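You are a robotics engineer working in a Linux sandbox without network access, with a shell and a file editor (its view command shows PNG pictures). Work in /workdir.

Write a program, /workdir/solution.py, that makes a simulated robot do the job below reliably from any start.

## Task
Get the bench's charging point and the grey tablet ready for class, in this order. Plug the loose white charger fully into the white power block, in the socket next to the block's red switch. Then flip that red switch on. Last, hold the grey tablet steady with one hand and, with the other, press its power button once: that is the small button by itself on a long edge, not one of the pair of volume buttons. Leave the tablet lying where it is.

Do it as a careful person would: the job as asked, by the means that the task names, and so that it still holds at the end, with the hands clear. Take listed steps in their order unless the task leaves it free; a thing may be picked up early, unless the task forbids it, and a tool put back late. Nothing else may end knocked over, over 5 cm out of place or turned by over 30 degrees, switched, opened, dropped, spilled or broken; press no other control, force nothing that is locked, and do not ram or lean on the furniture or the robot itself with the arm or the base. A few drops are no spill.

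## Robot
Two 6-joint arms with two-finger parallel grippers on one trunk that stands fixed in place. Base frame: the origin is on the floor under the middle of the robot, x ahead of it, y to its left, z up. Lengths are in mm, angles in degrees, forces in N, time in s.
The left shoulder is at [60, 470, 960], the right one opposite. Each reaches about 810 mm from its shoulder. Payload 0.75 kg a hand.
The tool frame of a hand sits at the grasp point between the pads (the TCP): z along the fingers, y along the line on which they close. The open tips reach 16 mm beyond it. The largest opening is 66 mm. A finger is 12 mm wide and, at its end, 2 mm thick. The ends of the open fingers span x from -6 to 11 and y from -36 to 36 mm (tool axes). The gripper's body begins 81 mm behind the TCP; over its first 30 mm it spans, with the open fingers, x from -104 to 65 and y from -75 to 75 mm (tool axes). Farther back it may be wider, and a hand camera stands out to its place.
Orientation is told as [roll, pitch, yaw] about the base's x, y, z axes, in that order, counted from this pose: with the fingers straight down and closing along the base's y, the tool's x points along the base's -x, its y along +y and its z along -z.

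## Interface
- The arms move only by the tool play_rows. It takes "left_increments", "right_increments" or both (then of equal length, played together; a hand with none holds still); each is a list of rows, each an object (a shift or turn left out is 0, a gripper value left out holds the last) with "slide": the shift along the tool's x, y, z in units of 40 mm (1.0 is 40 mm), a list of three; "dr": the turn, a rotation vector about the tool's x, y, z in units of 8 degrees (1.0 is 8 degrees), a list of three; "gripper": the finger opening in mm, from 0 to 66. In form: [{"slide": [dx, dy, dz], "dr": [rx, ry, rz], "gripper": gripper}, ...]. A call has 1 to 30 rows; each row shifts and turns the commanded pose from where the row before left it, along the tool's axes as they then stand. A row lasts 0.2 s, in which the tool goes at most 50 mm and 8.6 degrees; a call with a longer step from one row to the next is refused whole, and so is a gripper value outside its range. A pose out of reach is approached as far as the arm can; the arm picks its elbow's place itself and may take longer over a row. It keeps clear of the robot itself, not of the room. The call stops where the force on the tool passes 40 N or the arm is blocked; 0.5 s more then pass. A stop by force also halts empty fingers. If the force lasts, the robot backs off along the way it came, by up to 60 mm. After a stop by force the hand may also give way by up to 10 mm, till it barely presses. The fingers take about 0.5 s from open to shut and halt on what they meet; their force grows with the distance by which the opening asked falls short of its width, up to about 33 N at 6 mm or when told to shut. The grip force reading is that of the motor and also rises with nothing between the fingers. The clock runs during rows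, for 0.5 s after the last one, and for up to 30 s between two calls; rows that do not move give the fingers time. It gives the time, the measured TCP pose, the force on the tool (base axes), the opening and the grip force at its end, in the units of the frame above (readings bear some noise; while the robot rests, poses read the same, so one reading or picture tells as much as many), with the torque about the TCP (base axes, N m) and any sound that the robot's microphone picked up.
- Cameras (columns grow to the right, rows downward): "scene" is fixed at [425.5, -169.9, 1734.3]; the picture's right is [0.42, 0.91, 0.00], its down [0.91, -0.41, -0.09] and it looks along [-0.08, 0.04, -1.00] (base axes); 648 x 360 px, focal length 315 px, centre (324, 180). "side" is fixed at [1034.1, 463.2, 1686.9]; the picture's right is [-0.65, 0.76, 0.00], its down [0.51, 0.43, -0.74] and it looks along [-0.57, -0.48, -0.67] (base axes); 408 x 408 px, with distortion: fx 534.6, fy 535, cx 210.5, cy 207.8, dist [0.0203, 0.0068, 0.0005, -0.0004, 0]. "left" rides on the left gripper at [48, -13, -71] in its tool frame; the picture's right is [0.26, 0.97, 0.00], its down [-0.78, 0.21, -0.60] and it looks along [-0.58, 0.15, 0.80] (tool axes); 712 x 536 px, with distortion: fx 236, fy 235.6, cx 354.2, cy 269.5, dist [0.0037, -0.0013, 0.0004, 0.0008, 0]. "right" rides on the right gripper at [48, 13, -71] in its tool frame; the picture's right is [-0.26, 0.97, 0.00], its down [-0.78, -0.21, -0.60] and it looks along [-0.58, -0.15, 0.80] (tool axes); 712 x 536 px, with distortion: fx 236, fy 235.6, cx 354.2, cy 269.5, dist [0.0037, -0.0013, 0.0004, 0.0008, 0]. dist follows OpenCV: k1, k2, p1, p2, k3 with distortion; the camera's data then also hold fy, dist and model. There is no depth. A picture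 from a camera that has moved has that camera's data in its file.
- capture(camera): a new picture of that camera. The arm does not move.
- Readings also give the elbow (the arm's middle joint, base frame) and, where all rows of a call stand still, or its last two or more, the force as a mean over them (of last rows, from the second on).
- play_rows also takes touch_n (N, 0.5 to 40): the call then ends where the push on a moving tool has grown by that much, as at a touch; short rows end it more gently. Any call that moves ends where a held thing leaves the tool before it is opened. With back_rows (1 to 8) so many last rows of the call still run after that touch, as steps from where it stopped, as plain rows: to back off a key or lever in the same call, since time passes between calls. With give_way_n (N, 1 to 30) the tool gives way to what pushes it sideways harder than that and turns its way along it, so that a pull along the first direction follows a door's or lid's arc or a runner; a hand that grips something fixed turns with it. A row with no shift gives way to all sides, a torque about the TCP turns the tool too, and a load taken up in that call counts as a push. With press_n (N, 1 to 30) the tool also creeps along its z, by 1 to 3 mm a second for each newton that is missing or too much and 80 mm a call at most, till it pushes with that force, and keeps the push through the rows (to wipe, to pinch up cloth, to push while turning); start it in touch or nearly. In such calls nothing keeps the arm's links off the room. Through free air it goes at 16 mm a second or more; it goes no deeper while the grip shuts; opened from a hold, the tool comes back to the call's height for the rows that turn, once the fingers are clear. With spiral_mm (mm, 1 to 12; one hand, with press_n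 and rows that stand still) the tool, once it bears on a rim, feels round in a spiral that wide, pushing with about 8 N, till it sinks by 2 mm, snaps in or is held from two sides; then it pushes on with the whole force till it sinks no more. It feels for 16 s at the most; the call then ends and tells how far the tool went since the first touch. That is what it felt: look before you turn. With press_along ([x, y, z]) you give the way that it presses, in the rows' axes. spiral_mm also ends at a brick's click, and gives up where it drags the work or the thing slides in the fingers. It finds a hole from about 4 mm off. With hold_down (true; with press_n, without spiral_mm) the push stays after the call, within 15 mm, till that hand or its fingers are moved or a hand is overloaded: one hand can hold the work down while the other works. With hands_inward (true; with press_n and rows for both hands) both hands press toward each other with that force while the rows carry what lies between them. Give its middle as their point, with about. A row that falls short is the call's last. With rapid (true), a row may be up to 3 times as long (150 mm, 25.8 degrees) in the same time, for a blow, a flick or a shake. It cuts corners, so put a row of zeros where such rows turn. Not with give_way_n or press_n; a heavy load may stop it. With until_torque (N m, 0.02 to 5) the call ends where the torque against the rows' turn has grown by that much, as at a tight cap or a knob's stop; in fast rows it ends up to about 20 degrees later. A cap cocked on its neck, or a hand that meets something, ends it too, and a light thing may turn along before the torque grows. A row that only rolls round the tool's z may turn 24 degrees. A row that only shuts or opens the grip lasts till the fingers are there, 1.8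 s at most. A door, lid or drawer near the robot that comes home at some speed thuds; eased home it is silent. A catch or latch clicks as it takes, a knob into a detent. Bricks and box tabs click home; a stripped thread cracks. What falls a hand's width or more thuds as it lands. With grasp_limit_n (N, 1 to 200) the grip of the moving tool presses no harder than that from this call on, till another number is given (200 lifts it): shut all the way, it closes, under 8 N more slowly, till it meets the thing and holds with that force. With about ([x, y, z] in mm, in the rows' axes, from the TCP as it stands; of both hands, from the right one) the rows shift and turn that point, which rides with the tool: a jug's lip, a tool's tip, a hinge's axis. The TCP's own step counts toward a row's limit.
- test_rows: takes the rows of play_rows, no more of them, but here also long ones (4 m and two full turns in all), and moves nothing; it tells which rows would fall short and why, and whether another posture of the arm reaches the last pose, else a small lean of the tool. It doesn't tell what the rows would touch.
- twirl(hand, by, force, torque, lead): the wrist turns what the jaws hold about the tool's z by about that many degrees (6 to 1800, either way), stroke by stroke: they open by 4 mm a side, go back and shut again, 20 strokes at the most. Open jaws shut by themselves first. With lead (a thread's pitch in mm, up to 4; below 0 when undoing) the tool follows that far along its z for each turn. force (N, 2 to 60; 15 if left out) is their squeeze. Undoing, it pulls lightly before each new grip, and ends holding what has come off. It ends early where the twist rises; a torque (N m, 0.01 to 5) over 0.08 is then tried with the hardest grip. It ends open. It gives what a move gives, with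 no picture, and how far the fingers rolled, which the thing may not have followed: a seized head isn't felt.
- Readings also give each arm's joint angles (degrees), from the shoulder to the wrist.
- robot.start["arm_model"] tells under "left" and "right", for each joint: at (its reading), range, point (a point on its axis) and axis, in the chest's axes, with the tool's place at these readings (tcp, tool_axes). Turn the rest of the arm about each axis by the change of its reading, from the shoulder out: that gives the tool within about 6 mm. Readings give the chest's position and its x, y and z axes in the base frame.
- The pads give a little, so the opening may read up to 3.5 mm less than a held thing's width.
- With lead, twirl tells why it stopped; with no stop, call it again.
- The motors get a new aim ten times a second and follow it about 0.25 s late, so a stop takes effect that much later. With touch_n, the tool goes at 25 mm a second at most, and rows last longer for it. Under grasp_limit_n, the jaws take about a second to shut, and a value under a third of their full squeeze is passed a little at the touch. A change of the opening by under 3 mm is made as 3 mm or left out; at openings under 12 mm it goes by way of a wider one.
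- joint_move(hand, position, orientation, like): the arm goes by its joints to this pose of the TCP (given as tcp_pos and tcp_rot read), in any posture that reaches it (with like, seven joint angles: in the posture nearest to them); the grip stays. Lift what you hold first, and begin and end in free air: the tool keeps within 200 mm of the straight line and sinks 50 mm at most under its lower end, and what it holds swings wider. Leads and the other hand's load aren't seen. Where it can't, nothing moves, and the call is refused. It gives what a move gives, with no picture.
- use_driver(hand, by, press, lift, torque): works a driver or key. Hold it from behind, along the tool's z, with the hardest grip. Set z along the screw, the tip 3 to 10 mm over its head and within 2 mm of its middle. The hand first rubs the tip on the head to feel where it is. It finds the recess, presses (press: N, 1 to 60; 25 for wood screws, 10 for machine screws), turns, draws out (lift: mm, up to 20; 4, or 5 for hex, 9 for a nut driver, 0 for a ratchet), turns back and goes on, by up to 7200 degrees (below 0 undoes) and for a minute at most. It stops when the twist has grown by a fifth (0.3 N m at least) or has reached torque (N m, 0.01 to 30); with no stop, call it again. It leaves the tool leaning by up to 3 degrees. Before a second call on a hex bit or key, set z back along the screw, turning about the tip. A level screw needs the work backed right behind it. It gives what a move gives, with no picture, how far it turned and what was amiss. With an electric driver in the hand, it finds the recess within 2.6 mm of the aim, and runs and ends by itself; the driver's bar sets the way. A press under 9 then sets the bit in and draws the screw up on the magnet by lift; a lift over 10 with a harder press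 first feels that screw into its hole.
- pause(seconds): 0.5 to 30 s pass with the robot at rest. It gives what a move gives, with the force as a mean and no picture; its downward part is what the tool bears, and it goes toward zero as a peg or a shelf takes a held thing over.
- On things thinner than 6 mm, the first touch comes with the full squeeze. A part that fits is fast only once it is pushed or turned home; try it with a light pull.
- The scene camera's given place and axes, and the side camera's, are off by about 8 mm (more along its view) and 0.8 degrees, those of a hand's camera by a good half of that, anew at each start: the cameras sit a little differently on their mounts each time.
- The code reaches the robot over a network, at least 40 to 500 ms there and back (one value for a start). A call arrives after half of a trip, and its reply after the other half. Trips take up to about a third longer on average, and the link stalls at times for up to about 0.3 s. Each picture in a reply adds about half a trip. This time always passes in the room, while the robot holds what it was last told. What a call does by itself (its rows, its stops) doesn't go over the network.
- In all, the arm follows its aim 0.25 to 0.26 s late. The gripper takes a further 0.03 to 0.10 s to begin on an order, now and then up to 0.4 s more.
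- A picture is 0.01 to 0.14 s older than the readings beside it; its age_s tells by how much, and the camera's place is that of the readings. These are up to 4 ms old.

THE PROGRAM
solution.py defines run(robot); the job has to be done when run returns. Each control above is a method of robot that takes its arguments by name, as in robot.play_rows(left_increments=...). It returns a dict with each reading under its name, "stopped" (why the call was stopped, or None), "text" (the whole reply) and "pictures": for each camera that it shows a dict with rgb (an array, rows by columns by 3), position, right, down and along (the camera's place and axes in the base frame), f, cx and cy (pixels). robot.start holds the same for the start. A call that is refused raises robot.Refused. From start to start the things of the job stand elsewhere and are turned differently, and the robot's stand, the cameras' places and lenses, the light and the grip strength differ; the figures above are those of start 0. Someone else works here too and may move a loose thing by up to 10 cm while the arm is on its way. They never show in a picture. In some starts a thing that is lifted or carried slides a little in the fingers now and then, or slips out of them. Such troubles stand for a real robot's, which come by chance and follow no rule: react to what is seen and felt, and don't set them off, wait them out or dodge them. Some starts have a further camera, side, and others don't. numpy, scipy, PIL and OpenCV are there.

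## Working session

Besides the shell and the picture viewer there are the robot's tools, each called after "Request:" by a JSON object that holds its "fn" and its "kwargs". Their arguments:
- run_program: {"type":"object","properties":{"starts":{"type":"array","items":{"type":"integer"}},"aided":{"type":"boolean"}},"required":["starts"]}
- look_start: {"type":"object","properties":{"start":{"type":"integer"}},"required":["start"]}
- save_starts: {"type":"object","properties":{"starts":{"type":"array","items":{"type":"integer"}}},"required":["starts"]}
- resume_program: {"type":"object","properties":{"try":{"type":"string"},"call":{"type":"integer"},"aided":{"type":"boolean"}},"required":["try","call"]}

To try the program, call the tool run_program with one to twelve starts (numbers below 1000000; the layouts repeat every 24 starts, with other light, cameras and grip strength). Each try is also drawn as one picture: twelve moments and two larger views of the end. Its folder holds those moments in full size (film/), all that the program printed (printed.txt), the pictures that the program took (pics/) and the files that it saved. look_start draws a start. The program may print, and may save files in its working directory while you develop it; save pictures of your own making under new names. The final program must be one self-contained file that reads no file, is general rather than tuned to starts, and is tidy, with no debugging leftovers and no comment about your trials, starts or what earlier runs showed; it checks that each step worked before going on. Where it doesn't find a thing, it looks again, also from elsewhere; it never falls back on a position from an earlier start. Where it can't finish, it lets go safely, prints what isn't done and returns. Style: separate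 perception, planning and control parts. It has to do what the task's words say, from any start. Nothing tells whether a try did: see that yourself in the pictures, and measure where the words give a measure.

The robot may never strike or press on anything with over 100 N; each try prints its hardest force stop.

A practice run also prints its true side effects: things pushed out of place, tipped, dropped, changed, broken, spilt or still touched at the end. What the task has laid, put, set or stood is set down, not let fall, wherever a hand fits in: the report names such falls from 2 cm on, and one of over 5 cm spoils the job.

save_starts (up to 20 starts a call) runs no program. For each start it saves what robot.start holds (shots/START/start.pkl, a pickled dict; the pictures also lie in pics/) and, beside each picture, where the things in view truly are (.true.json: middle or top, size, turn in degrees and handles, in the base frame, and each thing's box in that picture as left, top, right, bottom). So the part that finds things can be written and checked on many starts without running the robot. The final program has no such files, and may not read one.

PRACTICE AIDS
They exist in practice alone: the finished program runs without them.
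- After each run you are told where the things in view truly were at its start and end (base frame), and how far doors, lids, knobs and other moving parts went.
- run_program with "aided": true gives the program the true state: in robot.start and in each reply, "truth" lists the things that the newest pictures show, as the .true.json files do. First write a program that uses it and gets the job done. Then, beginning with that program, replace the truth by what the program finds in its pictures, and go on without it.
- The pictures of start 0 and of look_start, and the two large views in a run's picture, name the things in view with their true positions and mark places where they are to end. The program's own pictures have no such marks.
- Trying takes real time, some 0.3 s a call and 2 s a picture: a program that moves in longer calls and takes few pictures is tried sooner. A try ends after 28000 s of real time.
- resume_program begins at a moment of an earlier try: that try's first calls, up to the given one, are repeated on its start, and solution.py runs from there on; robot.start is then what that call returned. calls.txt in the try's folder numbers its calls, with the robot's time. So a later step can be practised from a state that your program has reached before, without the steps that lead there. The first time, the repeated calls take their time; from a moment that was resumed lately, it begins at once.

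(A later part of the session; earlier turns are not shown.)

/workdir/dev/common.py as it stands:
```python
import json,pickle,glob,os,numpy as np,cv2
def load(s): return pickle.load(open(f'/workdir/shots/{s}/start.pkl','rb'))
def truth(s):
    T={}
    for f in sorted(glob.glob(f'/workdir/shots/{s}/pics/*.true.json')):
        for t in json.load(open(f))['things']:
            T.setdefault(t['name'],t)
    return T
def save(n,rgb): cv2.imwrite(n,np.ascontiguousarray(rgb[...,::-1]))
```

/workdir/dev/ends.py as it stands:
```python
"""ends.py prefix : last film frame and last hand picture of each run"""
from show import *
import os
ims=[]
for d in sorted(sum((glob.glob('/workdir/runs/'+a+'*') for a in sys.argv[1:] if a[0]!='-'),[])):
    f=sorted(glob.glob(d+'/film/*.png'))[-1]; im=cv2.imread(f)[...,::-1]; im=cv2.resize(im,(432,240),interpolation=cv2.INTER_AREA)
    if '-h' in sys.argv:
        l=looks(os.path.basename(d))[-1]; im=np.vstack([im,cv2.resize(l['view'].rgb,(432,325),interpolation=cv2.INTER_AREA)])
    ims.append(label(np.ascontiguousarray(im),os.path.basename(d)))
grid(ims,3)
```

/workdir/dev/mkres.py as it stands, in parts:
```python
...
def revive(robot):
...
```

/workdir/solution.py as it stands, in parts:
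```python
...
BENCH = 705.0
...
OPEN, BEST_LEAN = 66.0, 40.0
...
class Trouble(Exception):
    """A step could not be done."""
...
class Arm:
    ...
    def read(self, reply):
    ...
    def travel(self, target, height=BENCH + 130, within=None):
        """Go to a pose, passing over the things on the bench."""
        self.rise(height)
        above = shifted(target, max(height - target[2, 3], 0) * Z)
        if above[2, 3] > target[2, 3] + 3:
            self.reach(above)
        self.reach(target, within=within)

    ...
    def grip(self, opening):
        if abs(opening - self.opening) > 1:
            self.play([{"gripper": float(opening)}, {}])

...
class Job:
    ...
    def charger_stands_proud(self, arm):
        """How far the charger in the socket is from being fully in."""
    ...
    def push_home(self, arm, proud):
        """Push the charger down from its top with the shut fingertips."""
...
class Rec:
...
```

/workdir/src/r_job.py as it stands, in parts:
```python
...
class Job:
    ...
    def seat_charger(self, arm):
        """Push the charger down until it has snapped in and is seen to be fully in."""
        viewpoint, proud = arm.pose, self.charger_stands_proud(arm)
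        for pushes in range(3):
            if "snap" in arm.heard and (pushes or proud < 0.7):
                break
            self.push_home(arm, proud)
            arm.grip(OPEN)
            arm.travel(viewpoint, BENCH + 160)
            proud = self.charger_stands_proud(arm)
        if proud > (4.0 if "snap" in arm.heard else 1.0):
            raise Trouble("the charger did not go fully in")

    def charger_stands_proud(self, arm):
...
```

```bash
cd /workdir/dev; grep -nE "proud|push|press|down|snap" ../runs/077_start150/notes.txt | cut -c1-260; sed -n 70,102p ../runs/075_start150/calls.txt | tr '\n' ';'; sed -n 1,30p lib.py
```

```text
30:72 down t 111.9 [ 586.92 -247.27  799.54] q [  10.6   51.7   66.6   47.1   63.3 -100.9] F [-2.  -1.6  8.9] w 29.0 33.2 
35:74 press t 116.8 [ 586.18 -246.92  791.16] q [  10.4   52.1   68.3   49.2   61.4 -104.5] F [-5.4 -1.1  2. ] w 29.0 33.1 ['the right tool went since the first touch: [-0.8, -0.2, -6.5]', 'stopped in row 10 (right hand): it sank and bears again, or is held fr
39:76 push [0. 0. 0.] moved [-0.37 -0.46 -5.13] t 121.9 [ 585.81 -247.38  786.03] q [   9.9   51.8   71.3   53.6   58.7 -110.4] F [ 3.5  2.8 26.4] w 29.0 33.1 ['heard: snap']
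40:  proud 0.63 0.93 [-1.01  0.03 -0.47  1.88 -0.18  0.1 ] {'name': 'charger', 'centre': [577.0, -234.0, 771.0], 'size': [44.0, 30.0, 63.0], 'yaw': -90.0, 'tilt': 1, 'foot_top_z': [739.0, 803.0]}
52:  presser 7 [ 0.14  0.12 -0.98] 32.672482056572676 [-1.23  1.04  0.04] [ 0.14 -0.   -0.    0.03 -0.06 -0.  ] [ 58.84  60.38  54.24  -4.28  55.47 -27.14]
70 129.9 s play_rows;71 130.2 s capture;72 132.3 s play_rows;73 134.0 s play_rows;74 138.1 s play_rows;75 139.3 s play_rows;76 140.8 s play_rows;77 144.7 s play_rows;78 148.6 s play_rows;79 150.6 s play_rows;80 152.1 s play_rows;81 153.8 s play_rows;82 157.9 s play_rows;83 159.3 s play_rows;84 159.6 s capture;85 161.4 s play_rows;86 163.2 s play_rows;87 167.0 s play_rows;88 168.5 s play_rows;89 169.6 s play_rows;90 170.7 s play_rows;91 171.0 s capture;92 172.5 s play_rows;93 172.9 s capture;94 174.4 s play_rows;95 175.5 s play_rows;96 179.0 s play_rows;97 180.4 s play_rows;98 182.1 s play_rows;99 186.0 s play_rows;100 187.1 s play_rows;101 187.5 s capture;102 192.3 s play_rows;import glob,pickle,json,sys
for _f in sorted(glob.glob('/workdir/src/[a-y]_*.py')): exec(compile(open(_f).read(),_f,'exec'),globals())
from common import load,truth,save
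from vis0 import pics,getlog
np.set_printoptions(precision=2,suppress=True,linewidth=200)
def toolpose(o,h): return frame(o[h+'_tcp_pos'],Rotation.from_euler('xyz',o[h+'_tcp_rot'],degrees=True).as_matrix()@FINGERS_DOWN)
def draw(view,model,pose,im=None,k=1,col=(0,255,0)):
    if im is None: im=cv2.resize(view.rgb,None,fx=k,fy=k,interpolation=cv2.INTER_CUBIC)
    e=visible_edges(view,model,pose); P=place(pose,e.point); u=(view.project(P)+.5)*k-.5; n=view.outward(P,e.along@pose[:3,:3].T)
    for a,b in zip(u,n): cv2.line(im,tuple((a*16).astype(int)),tuple(((a+b*4)*16).astype(int)),col,1,cv2.LINE_AA,4)
    return im
def crop(im,c,w,h,k=1): return cv2.getRectSubPix(im,(w,h),(float(c[0]*k),float(c[1]*k)))
def grid(ims,cols,name='/workdir/dev/a.png'):
    ims=list(ims)
    while len(ims)%cols: ims.append(ims[0]*0)
    save(name,np.vstack([np.hstack(ims[i:i+cols]) for i in range(0,len(ims),cols)]))
def label(im,t): cv2.putText(im,str(t),(3,14),0,.45,(0,0,0),3);cv2.putText(im,str(t),(3,14),0,.45,(255,255,0),1); return im
```

```bash
cd /workdir/dev; cat > e150.py <<'P'
def run(robot):
    robot=Rec(robot); job=revive(robot); arm=job.right; job.yaw=-90.
    print(robot.start['text'][:600])
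    viewpoint=arm.pose; arm.heard=['snap']
    for k in range(2):
        proud=job.charger_stands_proud(arm); print('proud',round(proud,2),robot.truth.get('charger'),robot.truth.get('desk socket'))
        arm.heard=['snap']
        job.push_home(arm,proud); print(arm.heard)
        arm.grip(OPEN); arm.travel(viewpoint,BENCH+160)
    proud=job.charger_stands_proud(arm); print('proud',round(proud,2),robot.truth.get('charger'))
    print('\n'.join(n[:300] for n in _NOTES if 'push' in n or 'ontop' in n))
P
python3 mkres.py 077_start150 80 e150.py; tail -c 900 ../solution.py | head -5
```

```text
TE.items(): setattr(job,k,np.array(v))
    robot.start.setdefault("pictures",{})
    return job
def blue(robot):
    o=robot.capture(camera='right'); r=o['pictures']['right']['rgb'].astype(int)
```

Request:
{"fn": "resume_program", "kwargs": {"try": "075_start150", "call": 84, "aided": true}}

```text
start 150: the program ran to its end; ended at 222 s after 31 calls; force stops 1, the hardest at 40 N; side effects: none; picture: runs/078_start150/film.png
truly, at the start (base frame, mm): charger middle [237.0, -100.0, 736.0], turned 145.0 degrees; desk socket middle [577.0, -235.0, 746.0], turned -90.0 degrees; power block switch middle [497.0, -230.0, 748.0], turned to -12.0 degrees (shut -12.0, open 12.0); tablet middle [290.0, 120.0, 710.0], turned 90.0 degrees; charging plug middle [415.0, 101.0, 708.0], turned 0.0 degrees; charging lead middle [448.0, -89.0, 710.0]; spray bottle trigger middle [730.0, 63.0, 930.0], turned to -0.0 degrees (shut 0.0, open 20.0); spray bottle middle [730.0, 100.0, 840.0], turned 90.0 degrees
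truly, at the end (base frame, mm): charger middle [577.0, -235.0, 771.0], turned -90.0 degrees; desk socket middle [577.0, -235.0, 746.0], turned -90.0 degrees; power block switch middle [497.0, -230.0, 748.0], turned to -12.0 degrees (shut -12.0, open 12.0); tablet middle [290.0, 120.0, 710.0], turned 90.0 degrees; charging lead middle [528.0, -41.0, 714.0]; tablet middle [460.0, 615.0, 710.0], turned 176.0 degrees; spray bottle trigger middle [730.0, 63.0, 930.0], turned to -0.0 degrees (shut 0.0, open 20.0); spray bottle middle [730.0, 100.0, 840.0], turned 90.0 degrees; charging plug middle [415.0, 101.0, 708.0], turned 0.0 degrees; highlighter middle [671.0, 315.0, 713.0], turned 95.0 degrees; pen middle [680.0, 375.0, 710.0], turned -4.0 degrees
truly, parts that move: power block switch turns from -12 (shut) to 12 (open) degrees: -12 at the start, -12 to -12 on the way, -12 at the end; spray bottle trigger turns from 0 (shut) to 20 (open) degrees: -0 at the start, -0 to -0 on the way, -0 at the end
taken
proud 1.22 {'name': 'charger', 'centre': [577.0, -234.0, 772.0], 'size': [44.0, 30.0, 63.0], 'yaw': -90.0, 'tilt': 3, 'foot_top_z': [739.0, 804.0]} {'name': 'desk socket', 'centre': [577.0, -235.0, 746.0], 'size': [84.0, 84.0, 20.0], 'yaw': -90.0, 'tilt': 0, 'foot_top_z': [736.0, 756.0]}
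['snap']
proud 0.28 {'name': 'charger', 'centre': [577.0, -235.0, 771.0], 'size': [44.0, 30.0, 63.0], 'yaw': -90.0, 'tilt': 0, 'foot_top_z': [739.0, 802.0]} {'name': 'desk socket', 'centre': [577.0, -235.0, 746.0], 'size': [84.0, 84.0, 20.0], 'yaw': -90.0, 'tilt': 0, 'foot_top_z': [736.0, 756.0]}
['snap']
proud 0.33 {'name': 'charger', 'centre': [577.0, -235.0, 771.0], 'size': [44.0, 30.0, 63.0], 'yaw': -90.0, 'tilt': 0, 'foot_top_z': [739.0, 802.0]}
7 ontop t 171.7 [ 586.94 -245.38  821.66] q [23.1 38.1 83.4  3.5 34.9  0.1] F [3.6 2.6 8.5] w 0.0 25.8 ['stops so far: 1, the hardest at 40 N']
8 push [0. 0. 0.] moved [ 0.33 -2.42 -1.23] t 175.6 [ 587.27 -247.8   820.44] q [22.8 36.7 87.9  3.7 27.4 -0.2] F [ 8.3  1.5 27.5] w 0.0 26.1 ['stops so far: 1, the hardest at 40 N']
23 ontop t 203.9 [ 588.39 -246.23  820.57] q [23.  38.5 82.8  3.1 35.4  0.4] F [-4.4 -2.6  6.6] w 0.0 25.7 ['stops so far: 1, the hardest at 40 N']
24 push [0. 0. 0.] moved [ 1.28 -0.36 -0.63] t 207.8 [ 589.67 -246.59  819.95] q [22.9 37.3 86.7  3.1 28.4  0.3] F [ 4.7  0.1 29.1] w 0.0 25.7 ['stops so far: 1, the hardest at 40 N']
```

```bash
cd /workdir/runs; for d in 059* 063* 07[0-4]* 05[0-8]*; do [ -f $d/notes.txt ] && grep -H "proud" $d/notes.txt | sed -E "s/\/notes.txt: +proud//; s/\{'name': 'charger', 'centre'://; s/'size': \[[^]]*\], //; s/'yaw': [-0-9.]*, //; s/'foot_top_z'//" | cut -c1-130; done | tail -70
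```

```text
059_start110 0.83 0.98 [-0.94 -0.53 -0.54  0.24 -0.16 -0.88] None
059_start111 0.74 0.93 [ 0.09 -1.14  0.27  1.91  0.26 -0.9 ] None
059_start112 0.75 0.93 [-0.58 -0.92  0.3   0.44 -1.2  -0.33] None
059_start113 0.82 0.93 [ 0.07 -0.69  0.1   0.78  0.35 -0.63] None
059_start114 0.73 0.94 [-0.95 -0.02 -0.57  2.6   0.41 -0.99] None
059_start115 0.79 0.94 [-0.9  -0.65 -1.35  0.08 -0.46 -0.48] None
059_start116 0.7 0.91 [ 1.38 -0.55  0.59  0.95  0.68 -0.45] None
059_start117 0.75 0.95 [-2.51 -1.34  2.75  1.36 -1.75 -0.88] None
059_start117 0.83 0.92 [ 0.69 -0.36  0.47  0.08 -0.82 -0.79] None
063_start118 0.76 0.91 [-0.51 -0.49 -0.35 -0.5  -0.06  0.28] None
063_start119 0.74 0.91 [-1.43 -3.52  5.87  7.19  1.31  0.26] None
063_start119 0.81 0.91 [ 0.7  -0.88 -0.25  1.1  -0.4  -1.09] None
063_start120 0.75 0.91 [-0.1  -0.72 -0.61  0.28  0.32 -1.1 ] None
063_start121 0.8 0.91 [ 0.85 -0.16  1.06 -0.18  1.29 -0.48] None
063_start121 0.81 0.93 [ 1.2  -0.22  0.2  -0.03 -0.14 -0.64] None
063_start122 0.63 0.9 [-2.98  0.26  1.08 -0.16  0.23  0.96] None
063_start122 0.62 0.91 [-1.55  0.3   0.53 -0.58 -0.1   0.93] None
063_start123 0.67 0.91 [ 0.04 -0.09 -0.2   2.6   1.06  0.17] None
063_start124 0.84 0.97 [-1.   -1.01 -0.44  0.13 -0.81 -0.23] None
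063_start125 0.72 0.86 [-1.09  0.24 -1.89  1.43  2.1   0.36] None
063_start126 0.73 0.93 [-3.18 -0.88  2.49  1.36 -1.87 -0.78] None
063_start126 0.81 0.96 [-0.41 -0.72 -0.01  1.13 -1.   -1.06] None
063_start127 0.67 0.92 [-1.03  0.44 -1.12  1.07  1.95  0.58] None
063_start128 0.8 0.94 [-1.38 -3.13 11.69  3.55  0.14 -0.63] None
063_start128 0.76 0.92 [ 0.82 -1.02  1.83  0.81 -1.   -0.78] None
070_start113 0.71 0.93 [ 2.1   2.6  12.6   4.84  3.85 -0.01]  [629.0, -237.0, 781.0], 'tilt': 5, : [748.0, 815.0]}
070_start113 0.66 0.92 [-0.63 -1.16  0.25  3.99  0.01 -0.07]  [627.0, -235.0, 771.0], 'tilt': 0, : [739.0, 802.0]}
070_start114 0.7 0.93 [-1.99 -2.43  7.2   4.91 -1.46 -0.03]  [576.0, -234.0, 778.0], 'tilt': 2, : [745.0, 810.0]}
070_start114 0.7 0.77 [-1.21 -1.21  0.48  3.39 -0.06 -0.59]  [577.0, -234.0, 771.0], 'tilt': 0, : [739.0, 802.0]}
070_start129 0.65 0.85 [-0.47  2.94 -0.75  3.09  0.41 -0.05]  [577.0, -234.0, 771.0], 'tilt': 0, : [739.0, 802.0]}
071_start110 0.68 0.9 [-0.17  2.23 -1.19  6.45  0.58  0.47]  [627.0, -235.0, 771.0], 'tilt': 0, : [739.0, 802.0]}
071_start111 0.61 0.86 [ 1.61 -1.18  1.43  5.62  3.22  0.17]  [627.0, -287.0, 772.0], 'tilt': 4, : [739.0, 805.0]}
071_start111 0.59 0.86 [-0.42 -2.72  1.08  3.11  0.03 -0.15]  [627.0, -285.0, 771.0], 'tilt': 1, : [739.0, 803.0]}
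071_start112 0.54 0.42 [-0.26 -2.36  0.33 -2.86 -0.16  0.06]  [627.0, -284.0, 771.0], 'tilt': 0, : [739.0, 802.0]}
071_start114 0.66 0.93 [ 0.83 -1.    0.85  5.72  2.64  0.5 ]  [577.0, -236.0, 772.0], 'tilt': 3, : [739.0, 804.0]}
071_start115 0.65 0.86 [-2.6  -3.48  3.33  4.45 -3.    1.15]  [627.0, -233.0, 774.0], 'tilt': 4, : [740.0, 807.0]}
071_start115 0.71 0.89 [-2.95 -2.56  3.54  7.08 -3.81  0.59]  [627.0, -233.0, 774.0], 'tilt': 5, : [741.0, 807.0]}
071_start115 0.7 0.79 [-3.49 -2.14  3.73  6.63 -5.34  0.38]  [627.0, -233.0, 774.0], 'tilt': 6, : [740.0, 808.0]}
071_start115 0.69 0.85 [-3.62 -2.06  3.76  7.69 -4.9   0.84]  [627.0, -233.0, 774.0], 'tilt': 6, : [741.0, 808.0]}
071_start117 0.61 0.93 [-0.31  1.99 -0.88  5.12  0.08 -0.02]  [627.0, -234.0, 771.0], 'tilt': 0, : [739.0, 802.0]}
072_start114 0.64 0.93 [ 0.95 -0.87  0.83  5.73  2.49  0.23]  [577.0, -236.0, 772.0], 'tilt': 3, : [739.0, 804.0]}
072_start114 0.7 0.86 [-0.62 -0.34 -0.08  4.26  0.18  0.01]  [577.0, -235.0, 771.0], 'tilt': 0, : [739.0, 802.0]}
073_start130 0.85 0.89 [ 0.02 -0.58  4.76  0.46 -2.45 -0.61] None
073_start130 0.8 0.87 [ 0.1  -0.5   0.06 -0.1  -0.83 -0.66] None
073_start131 0.83 0.98 [-0.86 -0.37  6.18  0.47 -1.17 -1.23] None
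073_start131 0.84 0.97 [-0.86 -0.44 -1.17  0.17  1.45 -0.92] None
073_start132 0.7 0.89 [-0.4  -0.64  6.05  0.76 -1.06 -0.77] None
073_start132 0.74 0.9 [ 0.91 -0.59  0.73  0.39 -1.04 -0.54] None
073_start133 0.76 0.92 [ 2.22 -0.13  4.71 -0.48  4.06 -1.15] None
073_start133 0.78 0.92 [-0.38 -0.83 -0.86  1.24  0.76 -1.32] None
073_start134 0.74 0.9 [-1.89  0.33  0.75  0.56  2.34  0.02] None
073_start134 0.76 0.91 [-3.22  0.14 -1.18  0.92  0.38 -0.  ] None
073_start136 0.56 0.88 [-2.41 -0.08 -1.86  1.24  0.44  0.22] None
073_start137 0.7 0.91 [-2.21  0.21 -0.44  1.04  0.35  0.7 ] None
073_start138 0.64 0.92 [ 3.6  -0.82  2.39  0.73  2.62 -0.64] None
073_start138 0.65 0.93 [ 1.3  -0.47  0.47  0.06  1.26 -0.55] None
073_start139 0.83 0.87 [-0.09 -0.91 -0.33  1.37 -0.67 -1.73] None
073_start140 0.82 0.93 [ 0.82 -0.95  0.64  0.74 -1.13 -0.71] None
073_start141 0.78 0.93 [-0.21 -0.58 -0.62 -0.2   1.82 -0.33] None
074_start119 0.8 0.88 [ 0.49 -0.63  5.43 -0.01 -1.53 -0.65]  [627.0, -185.0, 776.0], 'tilt': 1, : [744.0, 808.0]}
074_start119 0.81 0.86 [ 1.07 -0.59 -0.15 -0.67  1.7  -0.13]  [627.0, -186.0, 771.0], 'tilt': 0, : [739.0, 802.0]}
074_start128 0.76 0.94 [ 0.15 -0.47  5.13  0.37 -0.75 -0.63]  [627.0, -234.0, 775.0], 'tilt': 1, : [743.0, 807.0]}
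074_start128 0.78 0.92 [ 0.76 -0.53  0.69 -0.06 -1.59 -0.49]  [627.0, -235.0, 771.0], 'tilt': 0, : [739.0, 802.0]}
074_start133 0.84 0.9 [-1.74  0.03 -1.88  1.2   1.97 -0.73]  [577.0, -235.0, 771.0], 'tilt': 0, : [739.0, 802.0]}
074_start135 0.84 0.91 [-0.11 -0.87  0.41  0.89 -0.11 -0.58]  [627.0, -284.0, 771.0], 'tilt': 1, : [739.0, 803.0]}
```

```bash
cd /workdir; python3 - <<'P'
p='src/r_job.py'; s=open(p).read()
old='''        for pushes in range(3):
            if "snap" in arm.heard and (pushes or proud < 0.7):
                break
'''
new='''        for tolerance in (0.6, 0.7, 0.9):
            if "snap" in arm.heard and proud < tolerance:
                break
'''
assert s.count(old)==1; s=s.replace(old,new)
old='''            raise Trouble("the charger did not go fully in")
'''
new=old+'''        if proud > 2.0:
            print(f"The charger has snapped in but seems to stand {proud:.0f} mm high.")
'''
assert s.count(old)==1; s=s.replace(old,new)
open(p,'w').write(s)
P
dev/final.sh; diff solution.py dev/final_075.py
```

```text
1742 solution.py
unused ['_', '__init__']
undefined set()
1514,1515c1514,1515
<         for tolerance in (0.6, 0.7, 0.9):
<             if "snap" in arm.heard and proud < tolerance:
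---
>         for pushes in range(3):
>             if "snap" in arm.heard and (pushes or proud < 0.7):
1523,1524d1522
<         if proud > 2.0:
<             print(f"The charger has snapped in but seems to stand {proud:.0f} mm high.")
```

Request:
{"fn": "run_program", "kwargs": {"starts": [154,155,156,157,158,159,160,161,162,163,164,165]}}

```text
start 154: the program ran to its end; ended at 259 s after 182 calls; force stops 0; side effects: none; picture: runs/079_start154/film.png
truly, at the start (base frame, mm): charger middle [367.0, 49.0, 736.0], turned 112.0 degrees; desk socket middle [627.0, -185.0, 746.0], turned -90.0 degrees; power block switch middle [547.0, -180.0, 748.0], turned to -12.0 degrees (shut -12.0, open 12.0); tablet middle [340.0, 170.0, 710.0], turned 90.0 degrees; grey tablet volume down button middle [306.0, 102.0, 712.0], slid to -0.0 (shut 0.0, open 0.0); grey tablet volume up button middle [284.0, 102.0, 712.0], slid to -0.0 (shut 0.0, open 0.0); charging plug middle [465.0, 151.0, 708.0], turned 0.0 degrees; charging lead middle [539.0, 4.0, 711.0]
truly, at the end (base frame, mm): charger middle [627.0, -186.0, 771.0], turned -90.0 degrees; desk socket middle [627.0, -185.0, 746.0], turned -90.0 degrees; power block switch middle [547.0, -180.0, 748.0], turned to 11.9 degrees (shut -12.0, open 12.0); tablet middle [342.0, 170.0, 710.0], turned 89.0 degrees; charging plug middle [465.0, 151.0, 708.0], turned -2.0 degrees; tablet middle [510.0, 665.0, 710.0], turned 176.0 degrees
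truly, parts that move: power block switch turns from -12 (shut) to 12 (open) degrees: -12 at the start, -12 to 11.9 on the way, 11.9 at the end; grey tablet volume down button slides from 0 (shut) to 0 (open) mm: -0 at the start, -0 to -0 on the way, -0 at the end; grey tablet volume up button slides from 0 (shut) to 0 (open) mm: -0 at the start, -0 to -0 on the way, -0 at the end; spray bottle trigger turns from 0 (shut) to 20 (open) degrees: -0 at the start, -0 to -0 on the way, -0 at the end; grey tablet power button slides from 0 (shut) to 0 (open) mm: -0 at the start, -0 to -0 on the way, -0 at the end

start 155: the program ran to its end; ended at 258 s after 179 calls; force stops 0; side effects: none; picture: runs/079_start155/film.png
truly, at the start (base frame, mm): charger middle [352.0, 5.0, 736.0], turned -53.0 degrees; desk socket middle [627.0, -185.0, 746.0], turned -90.0 degrees; power block switch middle [547.0, -180.0, 748.0], turned to -12.0 degrees (shut -12.0, open 12.0); tablet middle [340.0, 170.0, 710.0], turned 90.0 degrees; grey tablet power button middle [418.0, 102.0, 712.0], slid to -0.0 (shut 0.0, open 0.0); grey tablet volume down button middle [306.0, 102.0, 712.0], slid to -0.0 (shut 0.0, open 0.0); charging plug middle [465.0, 151.0, 708.0], turned 0.0 degrees; charging lead middle [490.0, 25.0, 711.0]
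truly, at the end (base frame, mm): charger middle [627.0, -184.0, 771.0], turned -90.0 degrees; desk socket middle [627.0, -185.0, 746.0], turned -90.0 degrees; power block switch middle [547.0, -180.0, 748.0], turned to 12.0 degrees (shut -12.0, open 12.0); tablet middle [343.0, 171.0, 710.0], turned 89.0 degrees; charging plug middle [465.0, 151.0, 708.0], turned 0.0 degrees; tablet middle [510.0, 665.0, 710.0], turned 176.0 degrees
truly, parts that move: power block switch turns from -12 (shut) to 12 (open) degrees: -12 at the start, -12 to 12 on the way, 12 at the end; grey tablet power button slides from 0 (shut) to 0 (open) mm: -0 at the start, -0 to -0 on the way, -0 at the end; grey tablet volume down button slides from 0 (shut) to 0 (open) mm: -0 at the start, -0 to -0 on the way, -0 at the end; spray bottle trigger turns from 0 (shut) to 20 (open) degrees: -0 at the start, -0 to -0 on the way, -0 at the end; grey tablet volume up button slides from 0 (shut) to 0 (open) mm: -0 at the start, -0 to -0 on the way, -0 at the end

start 156: the program ran to its end; ended at 262 s after 190 calls; force stops 0; side effects: none; picture: runs/079_start156/film.png
truly, at the start (base frame, mm): charger middle [320.0, 6.0, 736.0], turned 78.0 degrees; desk socket middle [627.0, -185.0, 746.0], turned -90.0 degrees; power block switch middle [547.0, -180.0, 748.0], turned to -12.0 degrees (shut -12.0, open 12.0); tablet middle [340.0, 170.0, 710.0], turned 90.0 degrees; grey tablet volume up button middle [284.0, 102.0, 712.0], slid to -0.0 (shut 0.0, open 0.0); grey tablet volume down button middle [306.0, 102.0, 712.0], slid to -0.0 (shut 0.0, open 0.0); charging plug middle [465.0, 151.0, 708.0], turned 0.0 degrees; charging lead middle [484.0, -35.0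, 710.0]
truly, at the end (base frame, mm): charger middle [627.0, -185.0, 771.0], turned -90.0 degrees; desk socket middle [627.0, -185.0, 746.0], turned -90.0 degrees; power block switch middle [547.0, -180.0, 748.0], turned to 11.9 degrees (shut -12.0, open 12.0); tablet middle [342.0, 171.0, 710.0], turned 90.0 degrees; charging plug middle [465.0, 151.0, 708.0], turned -1.0 degrees; tablet middle [510.0, 665.0, 710.0], turned 176.0 degrees
truly, parts that move: power block switch turns from -12 (shut) to 12 (open) degrees: -12 at the start, -12 to 11.9 on the way, 11.9 at the end; grey tablet volume up button slides from 0 (shut) to 0 (open) mm: -0 at the start, -0 to -0 on the way, -0 at the end; grey tablet volume down button slides from 0 (shut) to 0 (open) mm: -0 at the start, -0 to -0 on the way, -0 at the end; spray bottle trigger turns from 0 (shut) to 20 (open) degrees: -0 at the start, -0 to -0 on the way, -0 at the end; grey tablet power button slides from 0 (shut) to 0 (open) mm: -0 at the start, -0 to -0 on the way, -0 at the end

start 157: the program ran to its end; ended at 249 s after 131 calls; force stops 1, the hardest at 40 N; side effects: none; picture: runs/079_start157/film.png
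truly, at the start (base frame, mm): charger middle [331.0, -30.0, 736.0], turned 69.0 degrees; desk socket middle [577.0, -235.0, 746.0], turned -90.0 degrees; power block switch middle [497.0, -230.0, 748.0], turned to -12.0 degrees (shut -12.0, open 12.0); tablet middle [290.0, 120.0, 710.0], turned 90.0 degrees; charging plug middle [415.0, 101.0, 708.0], turned 0.0 degrees; charging lead middle [465.0, -72.0, 710.0]; spray bottle trigger middle [730.0, 63.0, 930.0], turned to -0.0 degrees (shut 0.0, open 20.0); spray bottle middle [730.0, 100.0, 840.0], turned 90.0 degrees
truly, at the end (base frame, mm): charger middle [577.0, -235.0, 771.0], turned -90.0 degrees; desk socket middle [577.0, -235.0, 746.0], turned -90.0 degrees; power block switch middle [497.0, -230.0, 748.0], turned to 12.0 degrees (shut -12.0, open 12.0); tablet middle [291.0, 120.0, 710.0], turned 89.0 degrees; tablet middle [460.0, 615.0, 710.0], turned 176.0 degrees; charging plug middle [415.0, 101.0, 708.0], turned -1.0 degrees; highlighter middle [671.0, 315.0, 713.0], turned 95.0 degrees; pen middle [680.0, 375.0, 710.0], turned -4.0 degrees
truly, parts that move: power block switch turns from -12 (shut) to 12 (open) degrees: -12 at the start, -12 to 12 on the way, 12 at the end; spray bottle trigger turns from 0 (shut) to 20 (open) degrees: -0 at the start, -0 to -0 on the way, -0 at the end; grey tablet power button slides from 0 (shut) to 0 (open) mm: -0 at the start, -0 to -0 on the way, -0 at the end; grey tablet volume down button slides from 0 (shut) to 0 (open) mm: -0 at the start, -0 to -0 on the way, -0 at the end; grey tablet volume up button slides from 0 (shut) to 0 (open) mm: -0 at the start, -0 to -0 on the way, -0 at the end

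start 158: the program ran to its end; ended at 239 s after 123 calls; force stops 1, the hardest at 40 N; side effects: none; picture: runs/079_start158/film.png
truly, at the start (base frame, mm): charger middle [408.0, 11.0, 736.0], turned 70.0 degrees; desk socket middle [627.0, -235.0, 746.0], turned -90.0 degrees; power block switch middle [547.0, -230.0, 748.0], turned to -12.0 degrees (shut -12.0, open 12.0); tablet middle [340.0, 120.0, 710.0], turned 90.0 degrees; grey tablet volume down button middle [306.0, 52.0, 712.0], slid to -0.0 (shut 0.0, open 0.0); charging plug middle [465.0, 101.0, 708.0], turned 0.0 degrees; charging lead middle [538.0, -46.0, 711.0]; spray bottle trigger middle [780.0, 63.0, 930.0], turned to -0.0 degrees (shut 0.0, open 20.0)
truly, at the end (base frame, mm): charger middle [627.0, -234.0, 771.0], turned -90.0 degrees; desk socket middle [627.0, -235.0, 746.0], turned -90.0 degrees; power block switch middle [547.0, -230.0, 748.0], turned to 11.9 degrees (shut -12.0, open 12.0); tablet middle [341.0, 121.0, 710.0], turned 90.0 degrees; grey tablet power button middle [418.0, 52.0, 712.0], slid to -0.0 (shut 0.0, open 0.0); charging plug middle [465.0, 102.0, 708.0], turned -4.0 degrees
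truly, parts that move: power block switch turns from -12 (shut) to 12 (open) degrees: -12 at the start, -12 to 11.9 on the way, 11.9 at the end; grey tablet volume down button slides from 0 (shut) to 0 (open) mm: -0 at the start, -0 to -0 on the way, -0 at the end; spray bottle trigger turns from 0 (shut) to 20 (open) degrees: -0 at the start, -0 to -0 on the way, -0 at the end; grey tablet power button slides from 0 (shut) to 0 (open) mm: -0 at the start, -0 to -0 on the way, -0 at the end; grey tablet volume up button slides from 0 (shut) to 0 (open) mm: -0 at the start, -0 to -0 on the way, -0 at the end

start 159: the program ran to its end; ended at 216 s after 128 calls; force stops 1, the hardest at 40 N; side effects: none; picture: runs/079_start159/film.png
truly, at the start (base frame, mm): charger middle [279.0, -90.0, 736.0], turned -39.0 degrees; desk socket middle [627.0, -285.0, 746.0], turned -90.0 degrees; power block switch middle [547.0, -280.0, 748.0], turned to -12.0 degrees (shut -12.0, open 12.0); tablet middle [340.0, 70.0, 710.0], turned 90.0 degrees; grey tablet volume up button middle [284.0, 2.0, 712.0], slid to -0.0 (shut 0.0, open 0.0); charging lead middle [431.0, -84.0, 710.0]; charging plug middle [465.0, 51.0, 708.0], turned 0.0 degrees
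truly, at the end (base frame, mm): charger middle [627.0, -286.0, 771.0], turned -90.0 degrees; desk socket middle [627.0, -285.0, 746.0], turned -90.0 degrees; power block switch middle [547.0, -280.0, 748.0], turned to 11.9 degrees (shut -12.0, open 12.0); tablet middle [341.0, 69.0, 710.0], turned 89.0 degrees; grey tablet power button middle [417.0, -1.0, 712.0], slid to -0.0 (shut 0.0, open 0.0); tablet middle [510.0, 565.0, 710.0], turned 176.0 degrees; charging lead middle [533.0, -137.0, 715.0]
truly, parts that move: power block switch turns from -12 (shut) to 12 (open) degrees: -12 at the start, -12 to 11.9 on the way, 11.9 at the end; grey tablet volume up button slides from 0 (shut) to 0 (open) mm: -0 at the start, -0 to -0 on the way, -0 at the end; spray bottle trigger turns from 0 (shut) to 20 (open) degrees: -0 at the start, -0 to -0 on the way, -0 at the end; grey tablet volume down button slides from 0 (shut) to 0 (open) mm: -0 at the start, -0 to -0 on the way, -0 at the end; grey tablet power button slides from 0 (shut) to 0 (open) mm: -0 at the start, -0 to -0 on the way, -0 at the end

start 160: the program ran to its end; ended at 229 s after 151 calls; force stops 0; side effects: none; picture: runs/079_start160/film.png
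truly, at the start (base frame, mm): charger middle [404.0, -158.0, 736.0], turned 116.0 degrees; desk socket middle [627.0, -285.0, 746.0], turned -90.0 degrees; power block switch middle [547.0, -280.0, 748.0], turned to -12.0 degrees (shut -12.0, open 12.0); tablet middle [340.0, 70.0, 710.0], turned 90.0 degrees; grey tablet power button middle [418.0, 2.0, 712.0], slid to -0.0 (shut 0.0, open 0.0); charging plug middle [465.0, 51.0, 708.0], turned 0.0 degrees; charging lead middle [560.0, -128.0, 710.0]; spray bottle trigger middle [780.0, 13.0, 930.0], turned to -0.0 degrees (shut 0.0, open 20.0)
truly, at the end (base frame, mm): charger middle [627.0, -284.0, 771.0], turned -90.0 degrees; desk socket middle [627.0, -285.0, 746.0], turned -90.0 degrees; power block switch middle [547.0, -280.0, 748.0], turned to 11.9 degrees (shut -12.0, open 12.0); tablet middle [341.0, 70.0, 710.0], turned 90.0 degrees; grey tablet power button middle [419.0, 1.0, 712.0], slid to -0.0 (shut 0.0, open 0.0); tablet middle [510.0, 565.0, 710.0], turned 176.0 degrees
truly, parts that move: power block switch turns from -12 (shut) to 12 (open) degrees: -12 at the start, -12 to 11.9 on the way, 11.9 at the end; grey tablet power button slides from 0 (shut) to 0 (open) mm: -0 at the start, -0 to -0 on the way, -0 at the end; spray bottle trigger turns from 0 (shut) to 20 (open) degrees: -0 at the start, -0 to -0 on the way, -0 at the end; grey tablet volume down button slides from 0 (shut) to 0 (open) mm: -0 at the start, -0 to -0 on the way, -0 at the end; grey tablet volume up button slides from 0 (shut) to 0 (open) mm: -0 at the start, -0 to -0 on the way, -0 at the end

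start 161: the program ran to its end; ended at 193 s after 124 calls; force stops 0; side effects: none; picture: runs/079_start161/film.png
truly, at the start (base frame, mm): charger middle [362.0, -39.0, 736.0], turned -40.0 degrees; desk socket middle [627.0, -235.0, 746.0], turned -90.0 degrees; power block switch middle [547.0, -230.0, 748.0], turned to -12.0 degrees (shut -12.0, open 12.0); tablet middle [340.0, 120.0, 710.0], turned 90.0 degrees; grey tablet power button middle [418.0, 52.0, 712.0], slid to -0.0 (shut 0.0, open 0.0); grey tablet volume down button middle [306.0, 52.0, 712.0], slid to -0.0 (shut 0.0, open 0.0); charging plug middle [465.0, 101.0, 708.0], turned 0.0 degrees; charging lead middle [490.0, -23.0, 711.0]
truly, at the end (base frame, mm): charger middle [627.0, -235.0, 771.0], turned -90.0 degrees; desk socket middle [627.0, -235.0, 746.0], turned -90.0 degrees; power block switch middle [547.0, -230.0, 748.0], turned to 12.0 degrees (shut -12.0, open 12.0); tablet middle [341.0, 120.0, 710.0], turned 90.0 degrees; grey tablet power button middle [419.0, 52.0, 712.0], slid to -0.0 (shut 0.0, open 0.0); tablet middle [510.0, 615.0, 710.0], turned 176.0 degrees; charging plug middle [465.0, 101.0, 708.0], turned 0.0 degrees
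truly, parts that move: power block switch turns from -12 (shut) to 12 (open) degrees: -12 at the start, -12 to 12 on the way, 12 at the end; grey tablet power button slides from 0 (shut) to 0 (open) mm: -0 at the start, -0 to -0 on the way, -0 at the end; grey tablet volume down button slides from 0 (shut) to 0 (open) mm: -0 at the start, -0 to -0 on the way, -0 at the end; spray bottle trigger turns from 0 (shut) to 20 (open) degrees: -0 at the start, -0 to -0 on the way, -0 at the end; grey tablet volume up button slides from 0 (shut) to 0 (open) mm: -0 at the start, -0 to -0 on the way, -0 at the end

start 162: the program ran to its end; ended at 215 s after 152 calls; force stops 0; side effects: none; picture: runs/079_start162/film.png
truly, at the start (base frame, mm): charger middle [306.0, -75.0, 736.0], turned -6.0 degrees; desk socket middle [577.0, -235.0, 746.0], turned -90.0 degrees; power block switch middle [497.0, -230.0, 748.0], turned to -12.0 degrees (shut -12.0, open 12.0); tablet middle [290.0, 120.0, 710.0], turned 90.0 degrees; charging lead middle [416.0, -15.0, 710.0]; charging plug middle [415.0, 101.0, 708.0], turned 0.0 degrees; spray bottle trigger middle [730.0, 63.0, 930.0], turned to -0.0 degrees (shut 0.0, open 20.0); spray bottle middle [730.0, 100.0, 840.0], turned 90.0 degrees
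truly, at the end (base frame, mm): charger middle [577.0, -236.0, 771.0], turned -90.0 degrees; desk socket middle [577.0, -235.0, 746.0], turned -90.0 degrees; power block switch middle [497.0, -230.0, 748.0], turned to 11.9 degrees (shut -12.0, open 12.0); tablet middle [291.0, 120.0, 710.0], turned 88.0 degrees; tablet middle [460.0, 615.0, 710.0], turned 176.0 degrees; charging plug middle [415.0, 101.0, 708.0], turned 0.0 degrees; highlighter middle [671.0, 315.0, 713.0], turned 95.0 degrees; pen middle [680.0, 375.0, 710.0], turned -4.0 degrees
truly, parts that move: power block switch turns from -12 (shut) to 12 (open) degrees: -12 at the start, -12 to 11.9 on the way, 11.9 at the end; spray bottle trigger turns from 0 (shut) to 20 (open) degrees: -0 at the start, -0 to -0 on the way, -0 at the end; grey tablet power button slides from 0 (shut) to 0 (open) mm: -0 at the start, -0 to -0 on the way, -0 at the end; grey tablet volume down button slides from 0 (shut) to 0 (open) mm: -0 at the start, -0 to -0 on the way, -0 at the end; grey tablet volume up button slides from 0 (shut) to 0 (open) mm: -0 at the start, -0 to -0 on the way, -0 at the end

start 163: the program ran to its end; ended at 201 s after 123 calls; force stops 3, the hardest at 40 N; side effects: none; picture: runs/079_start163/film.png
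truly, at the start (base frame, mm): charger middle [350.0, -57.0, 737.0], turned 53.0 degrees; desk socket middle [627.0, -235.0, 746.0], turned -90.0 degrees; power block switch middle [547.0, -230.0, 748.0], turned to -12.0 degrees (shut -12.0, open 12.0); tablet middle [340.0, 120.0, 710.0], turned 90.0 degrees; grey tablet power button middle [418.0, 52.0, 712.0], slid to -0.0 (shut 0.0, open 0.0); charging plug middle [465.0, 101.0, 708.0], turned 0.0 degrees; charging lead middle [490.0, -88.0, 711.0]; spray bottle trigger middle [780.0, 63.0, 930.0], turned to -0.0 degrees (shut 0.0, open 20.0)
truly, at the end (base frame, mm): charger middle [627.0, -235.0, 771.0], turned -90.0 degrees; desk socket middle [627.0, -235.0, 746.0], turned -90.0 degrees; power block switch middle [547.0, -230.0, 748.0], turned to 11.9 degrees (shut -12.0, open 12.0); tablet middle [341.0, 121.0, 710.0], turned 90.0 degrees; tablet middle [510.0, 615.0, 710.0], turned 176.0 degrees; charging plug middle [465.0, 101.0, 708.0], turned 0.0 degrees
truly, parts that move: power block switch turns from -12 (shut) to 12 (open) degrees: -12 at the start, -12 to 11.9 on the way, 11.9 at the end; grey tablet power button slides from 0 (shut) to 0 (open) mm: -0 at the start, -0 to -0 on the way, -0 at the end; spray bottle trigger turns from 0 (shut) to 20 (open) degrees: -0 at the start, -0 to -0 on the way, -0 at the end; grey tablet volume down button slides from 0 (shut) to 0 (open) mm: -0 at the start, -0 to -0 on the way, -0 at the end; grey tablet volume up button slides from 0 (shut) to 0 (open) mm: -0 at the start, -0 to -0 on the way, -0 at the end

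start 164: the program ran to its end; ended at 220 s after 138 calls; force stops 0; side effects: none; picture: runs/079_start164/film.png
truly, at the start (base frame, mm): charger middle [392.0, -140.0, 736.0], turned -59.0 degrees; desk socket middle [627.0, -285.0, 746.0], turned -90.0 degrees; power block switch middle [547.0, -280.0, 748.0], turned to -12.0 degrees (shut -12.0, open 12.0); tablet middle [340.0, 70.0, 710.0], turned 90.0 degrees; grey tablet power button middle [418.0, 2.0, 712.0], slid to -0.0 (shut 0.0, open 0.0); charging plug middle [465.0, 51.0, 708.0], turned 0.0 degrees; charging lead middle [515.0, -94.0, 711.0]; spray bottle trigger middle [780.0, 13.0, 930.0], turned to -0.0 degrees (shut 0.0, open 20.0)
truly, at the end (base frame, mm): charger middle [627.0, -285.0, 771.0], turned -90.0 degrees; desk socket middle [627.0, -285.0, 746.0], turned -90.0 degrees; power block switch middle [547.0, -280.0, 748.0], turned to 11.9 degrees (shut -12.0, open 12.0); tablet middle [342.0, 72.0, 710.0], turned 91.0 degrees; grey tablet power button middle [421.0, 6.0, 712.0], slid to -0.0 (shut 0.0, open 0.0)
truly, parts that move: power block switch turns from -12 (shut) to 12 (open) degrees: -12 at the start, -12 to 11.9 on the way, 11.9 at the end; grey tablet power button slides from 0 (shut) to 0 (open) mm: -0 at the start, -0 to -0 on the way, -0 at the end; spray bottle trigger turns from 0 (shut) to 20 (open) degrees: -0 at the start, -0 to -0 on the way, -0 at the end; grey tablet volume down button slides from 0 (shut) to 0 (open) mm: -0 at the start, -0 to -0 on the way, -0 at the end; grey tablet volume up button slides from 0 (shut) to 0 (open) mm: -0 at the start, -0 to -0 on the way, -0 at the end

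start 165: the program ran to its end; ended at 275 s after 159 calls; force stops 0; side effects: none; picture: runs/079_start165/film.png
truly, at the start (base frame, mm): charger middle [305.0, -73.0, 736.0], turned -82.0 degrees; desk socket middle [627.0, -235.0, 746.0], turned -90.0 degrees; power block switch middle [547.0, -230.0, 748.0], turned to -12.0 degrees (shut -12.0, open 12.0); tablet middle [340.0, 120.0, 710.0], turned 90.0 degrees; grey tablet volume up button middle [284.0, 52.0, 712.0], slid to -0.0 (shut 0.0, open 0.0); charging plug middle [465.0, 101.0, 708.0], turned 0.0 degrees; charging lead middle [476.0, -42.0, 711.0]
truly, at the end (base frame, mm): charger middle [627.0, -235.0, 771.0], turned -90.0 degrees; desk socket middle [627.0, -235.0, 746.0], turned -90.0 degrees; power block switch middle [547.0, -230.0, 748.0], turned to 12.0 degrees (shut -12.0, open 12.0); tablet middle [342.0, 120.0, 710.0], turned 89.0 degrees; grey tablet power button middle [419.0, 50.0, 712.0], slid to -0.0 (shut 0.0, open 0.0); charging plug middle [465.0, 101.0, 708.0], turned 3.0 degrees
truly, parts that move: power block switch turns from -12 (shut) to 12 (open) degrees: -12 at the start, -12 to 12 on the way, 12 at the end; grey tablet volume up button slides from 0 (shut) to 0 (open) mm: -0 at the start, -0 to -0 on the way, -0 at the end; spray bottle trigger turns from 0 (shut) to 20 (open) degrees: -0 at the start, -0 to -0 on the way, -0 at the end; grey tablet power button slides from 0 (shut) to 0 (open) mm: -0 at the start, -0 to -0 on the way, -0 at the end; grey tablet volume down button slides from 0 (shut) to 0 (open) mm: -0 at the start, -0 to -0 on the way, -0 at the end
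```

```bash
cd /workdir/dev; python3 ends.py 079; for d in ../runs/079*; do echo "$(basename $d) $(md5sum < $d/solution.py | cut -c1-6): $(cat $d/printed.txt)"; done; md5sum ../solution.py
```

```text
079_start154 649d05: 
079_start155 649d05: 
079_start156 649d05: 
079_start157 649d05: 
079_start158 649d05: 
079_start159 649d05: 
079_start160 649d05: 
079_start161 649d05: 
079_start162 649d05: 
079_start163 649d05: 
079_start164 649d05: 
079_start165 649d05: 
649d05f30fbed12b119f4474f36178f8  ../solution.py
```

View /workdir/dev/a.png

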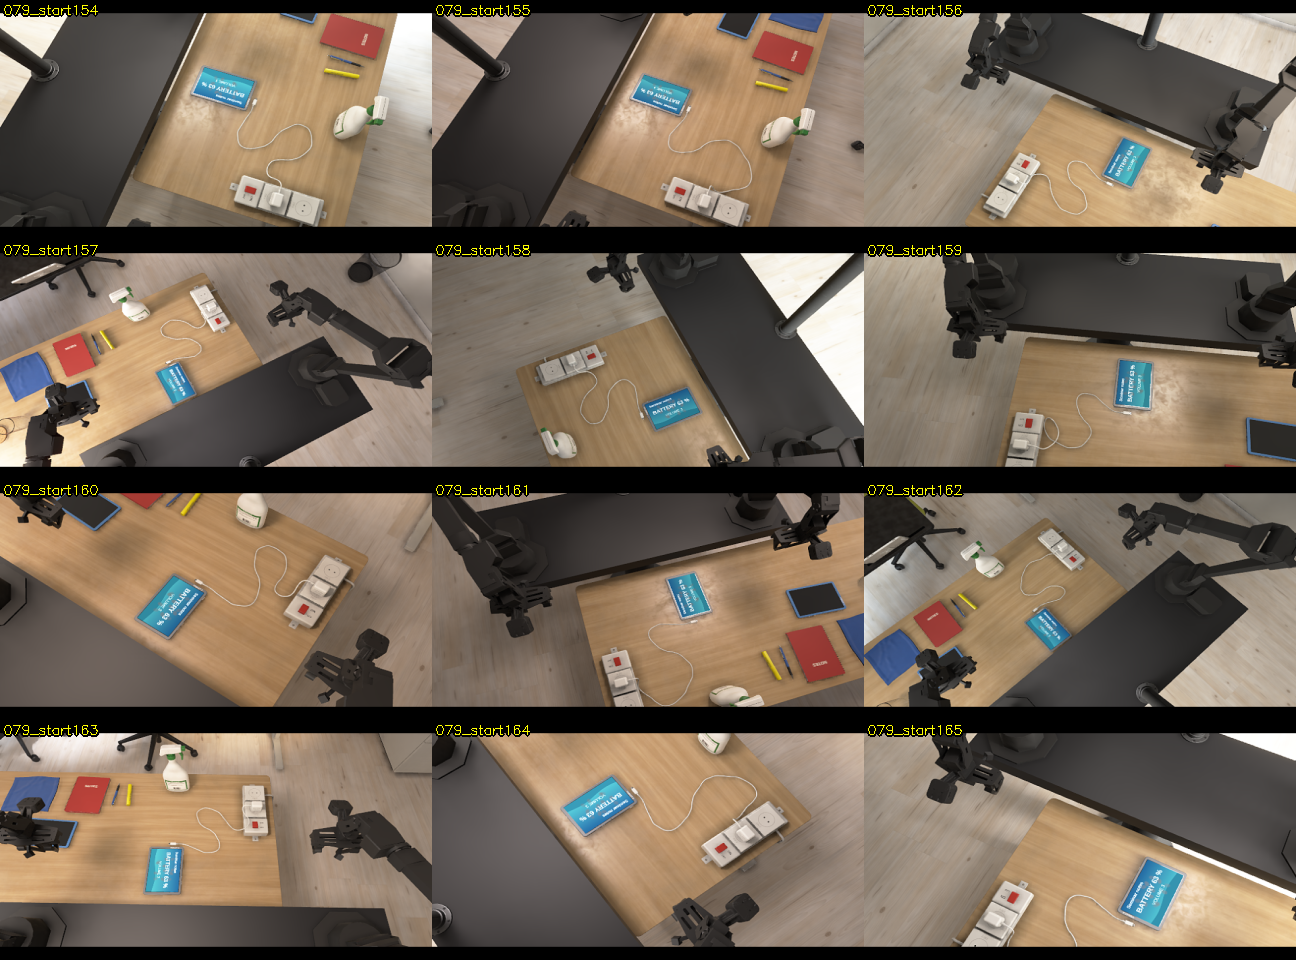

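```bash
cd /workdir; grep -nE "^import|^from" solution.py; grep -nEi "(#|\"\"\").*(trial|earlier|practice|debug|todo|run [0-9]|start [0-9])" solution.py; grep -nE "open\(|pickle|truth|imwrite|imread|np\.(load|save)" solution.py; grep -n "^# [A-Z]" solution.py | head -20; grep -n "print(" solution.py
```

```text
6:from collections import namedtuple
7:from contextlib import suppress
8:from itertools import chain, product, zip_longest
9:from operator import itemgetter
11:import cv2
12:import numpy as np
13:from scipy.ndimage import label as label_runs, median_filter
14:from scipy.spatial import ConvexHull
15:from scipy.spatial.transform import Rotation
18:# Geometry
89:# Perception: pictures, and fitting a model's edges to them
92:# An edge point has a place, a direction (the inside lies to its left), a look and a weight.
96:# Looks: how (lightness, warmth, redness) inside differ from outside, scaled to a clear edge.
306:# Perception: the shapes of the things
309:# Power block: the origin is on the face of the socket next to the switch, x leads away from the switch.
314:# Charger: the origin is the middle of its body, the pins point along -z and the lead along -x.
318:# The ways in which it can rest: on its pins, on its narrow side, on a broad side, and on its top.
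320:# Its lead may also prop it up between a narrow and a broad side.
323:# Tablet: the origin is the middle of its screen, x runs along its long edges. It rests on a hump in
408:# Finger: its outline from the tip back, in the tool's axes and for an opening of zero.
436:# Perception: spotting the things in a wide view
551:# Perception: measuring the things from near by
625:# Planning
737:# The open hand's bulk in the tool's axes, as balls (middle and radius).
741:# The same bulk, more roughly, for keeping the two hands apart.
957:# A press has the tool's pose at the button and its way for each mm inward (both in the tablet's axes),
1001:# Control
1210:# The job
1285:                print("The charger slipped in the fingers; taking it anew.")
1333:        print("The fingers cannot get round the charger where it seems to lie.")
1524:            print(f"The charger has snapped in but seems to stand {proud:.0f} mm high.")
1710:                print("The power button clicked but the screen did not change; it may have gone in twice.")
1738:        print(f"Stopped: {trouble}. Not done: {'; '.join(name for name, _ in steps)}.")
1742:        print(f"Stopped: {trouble}. Not done: take the hands clear.")
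```

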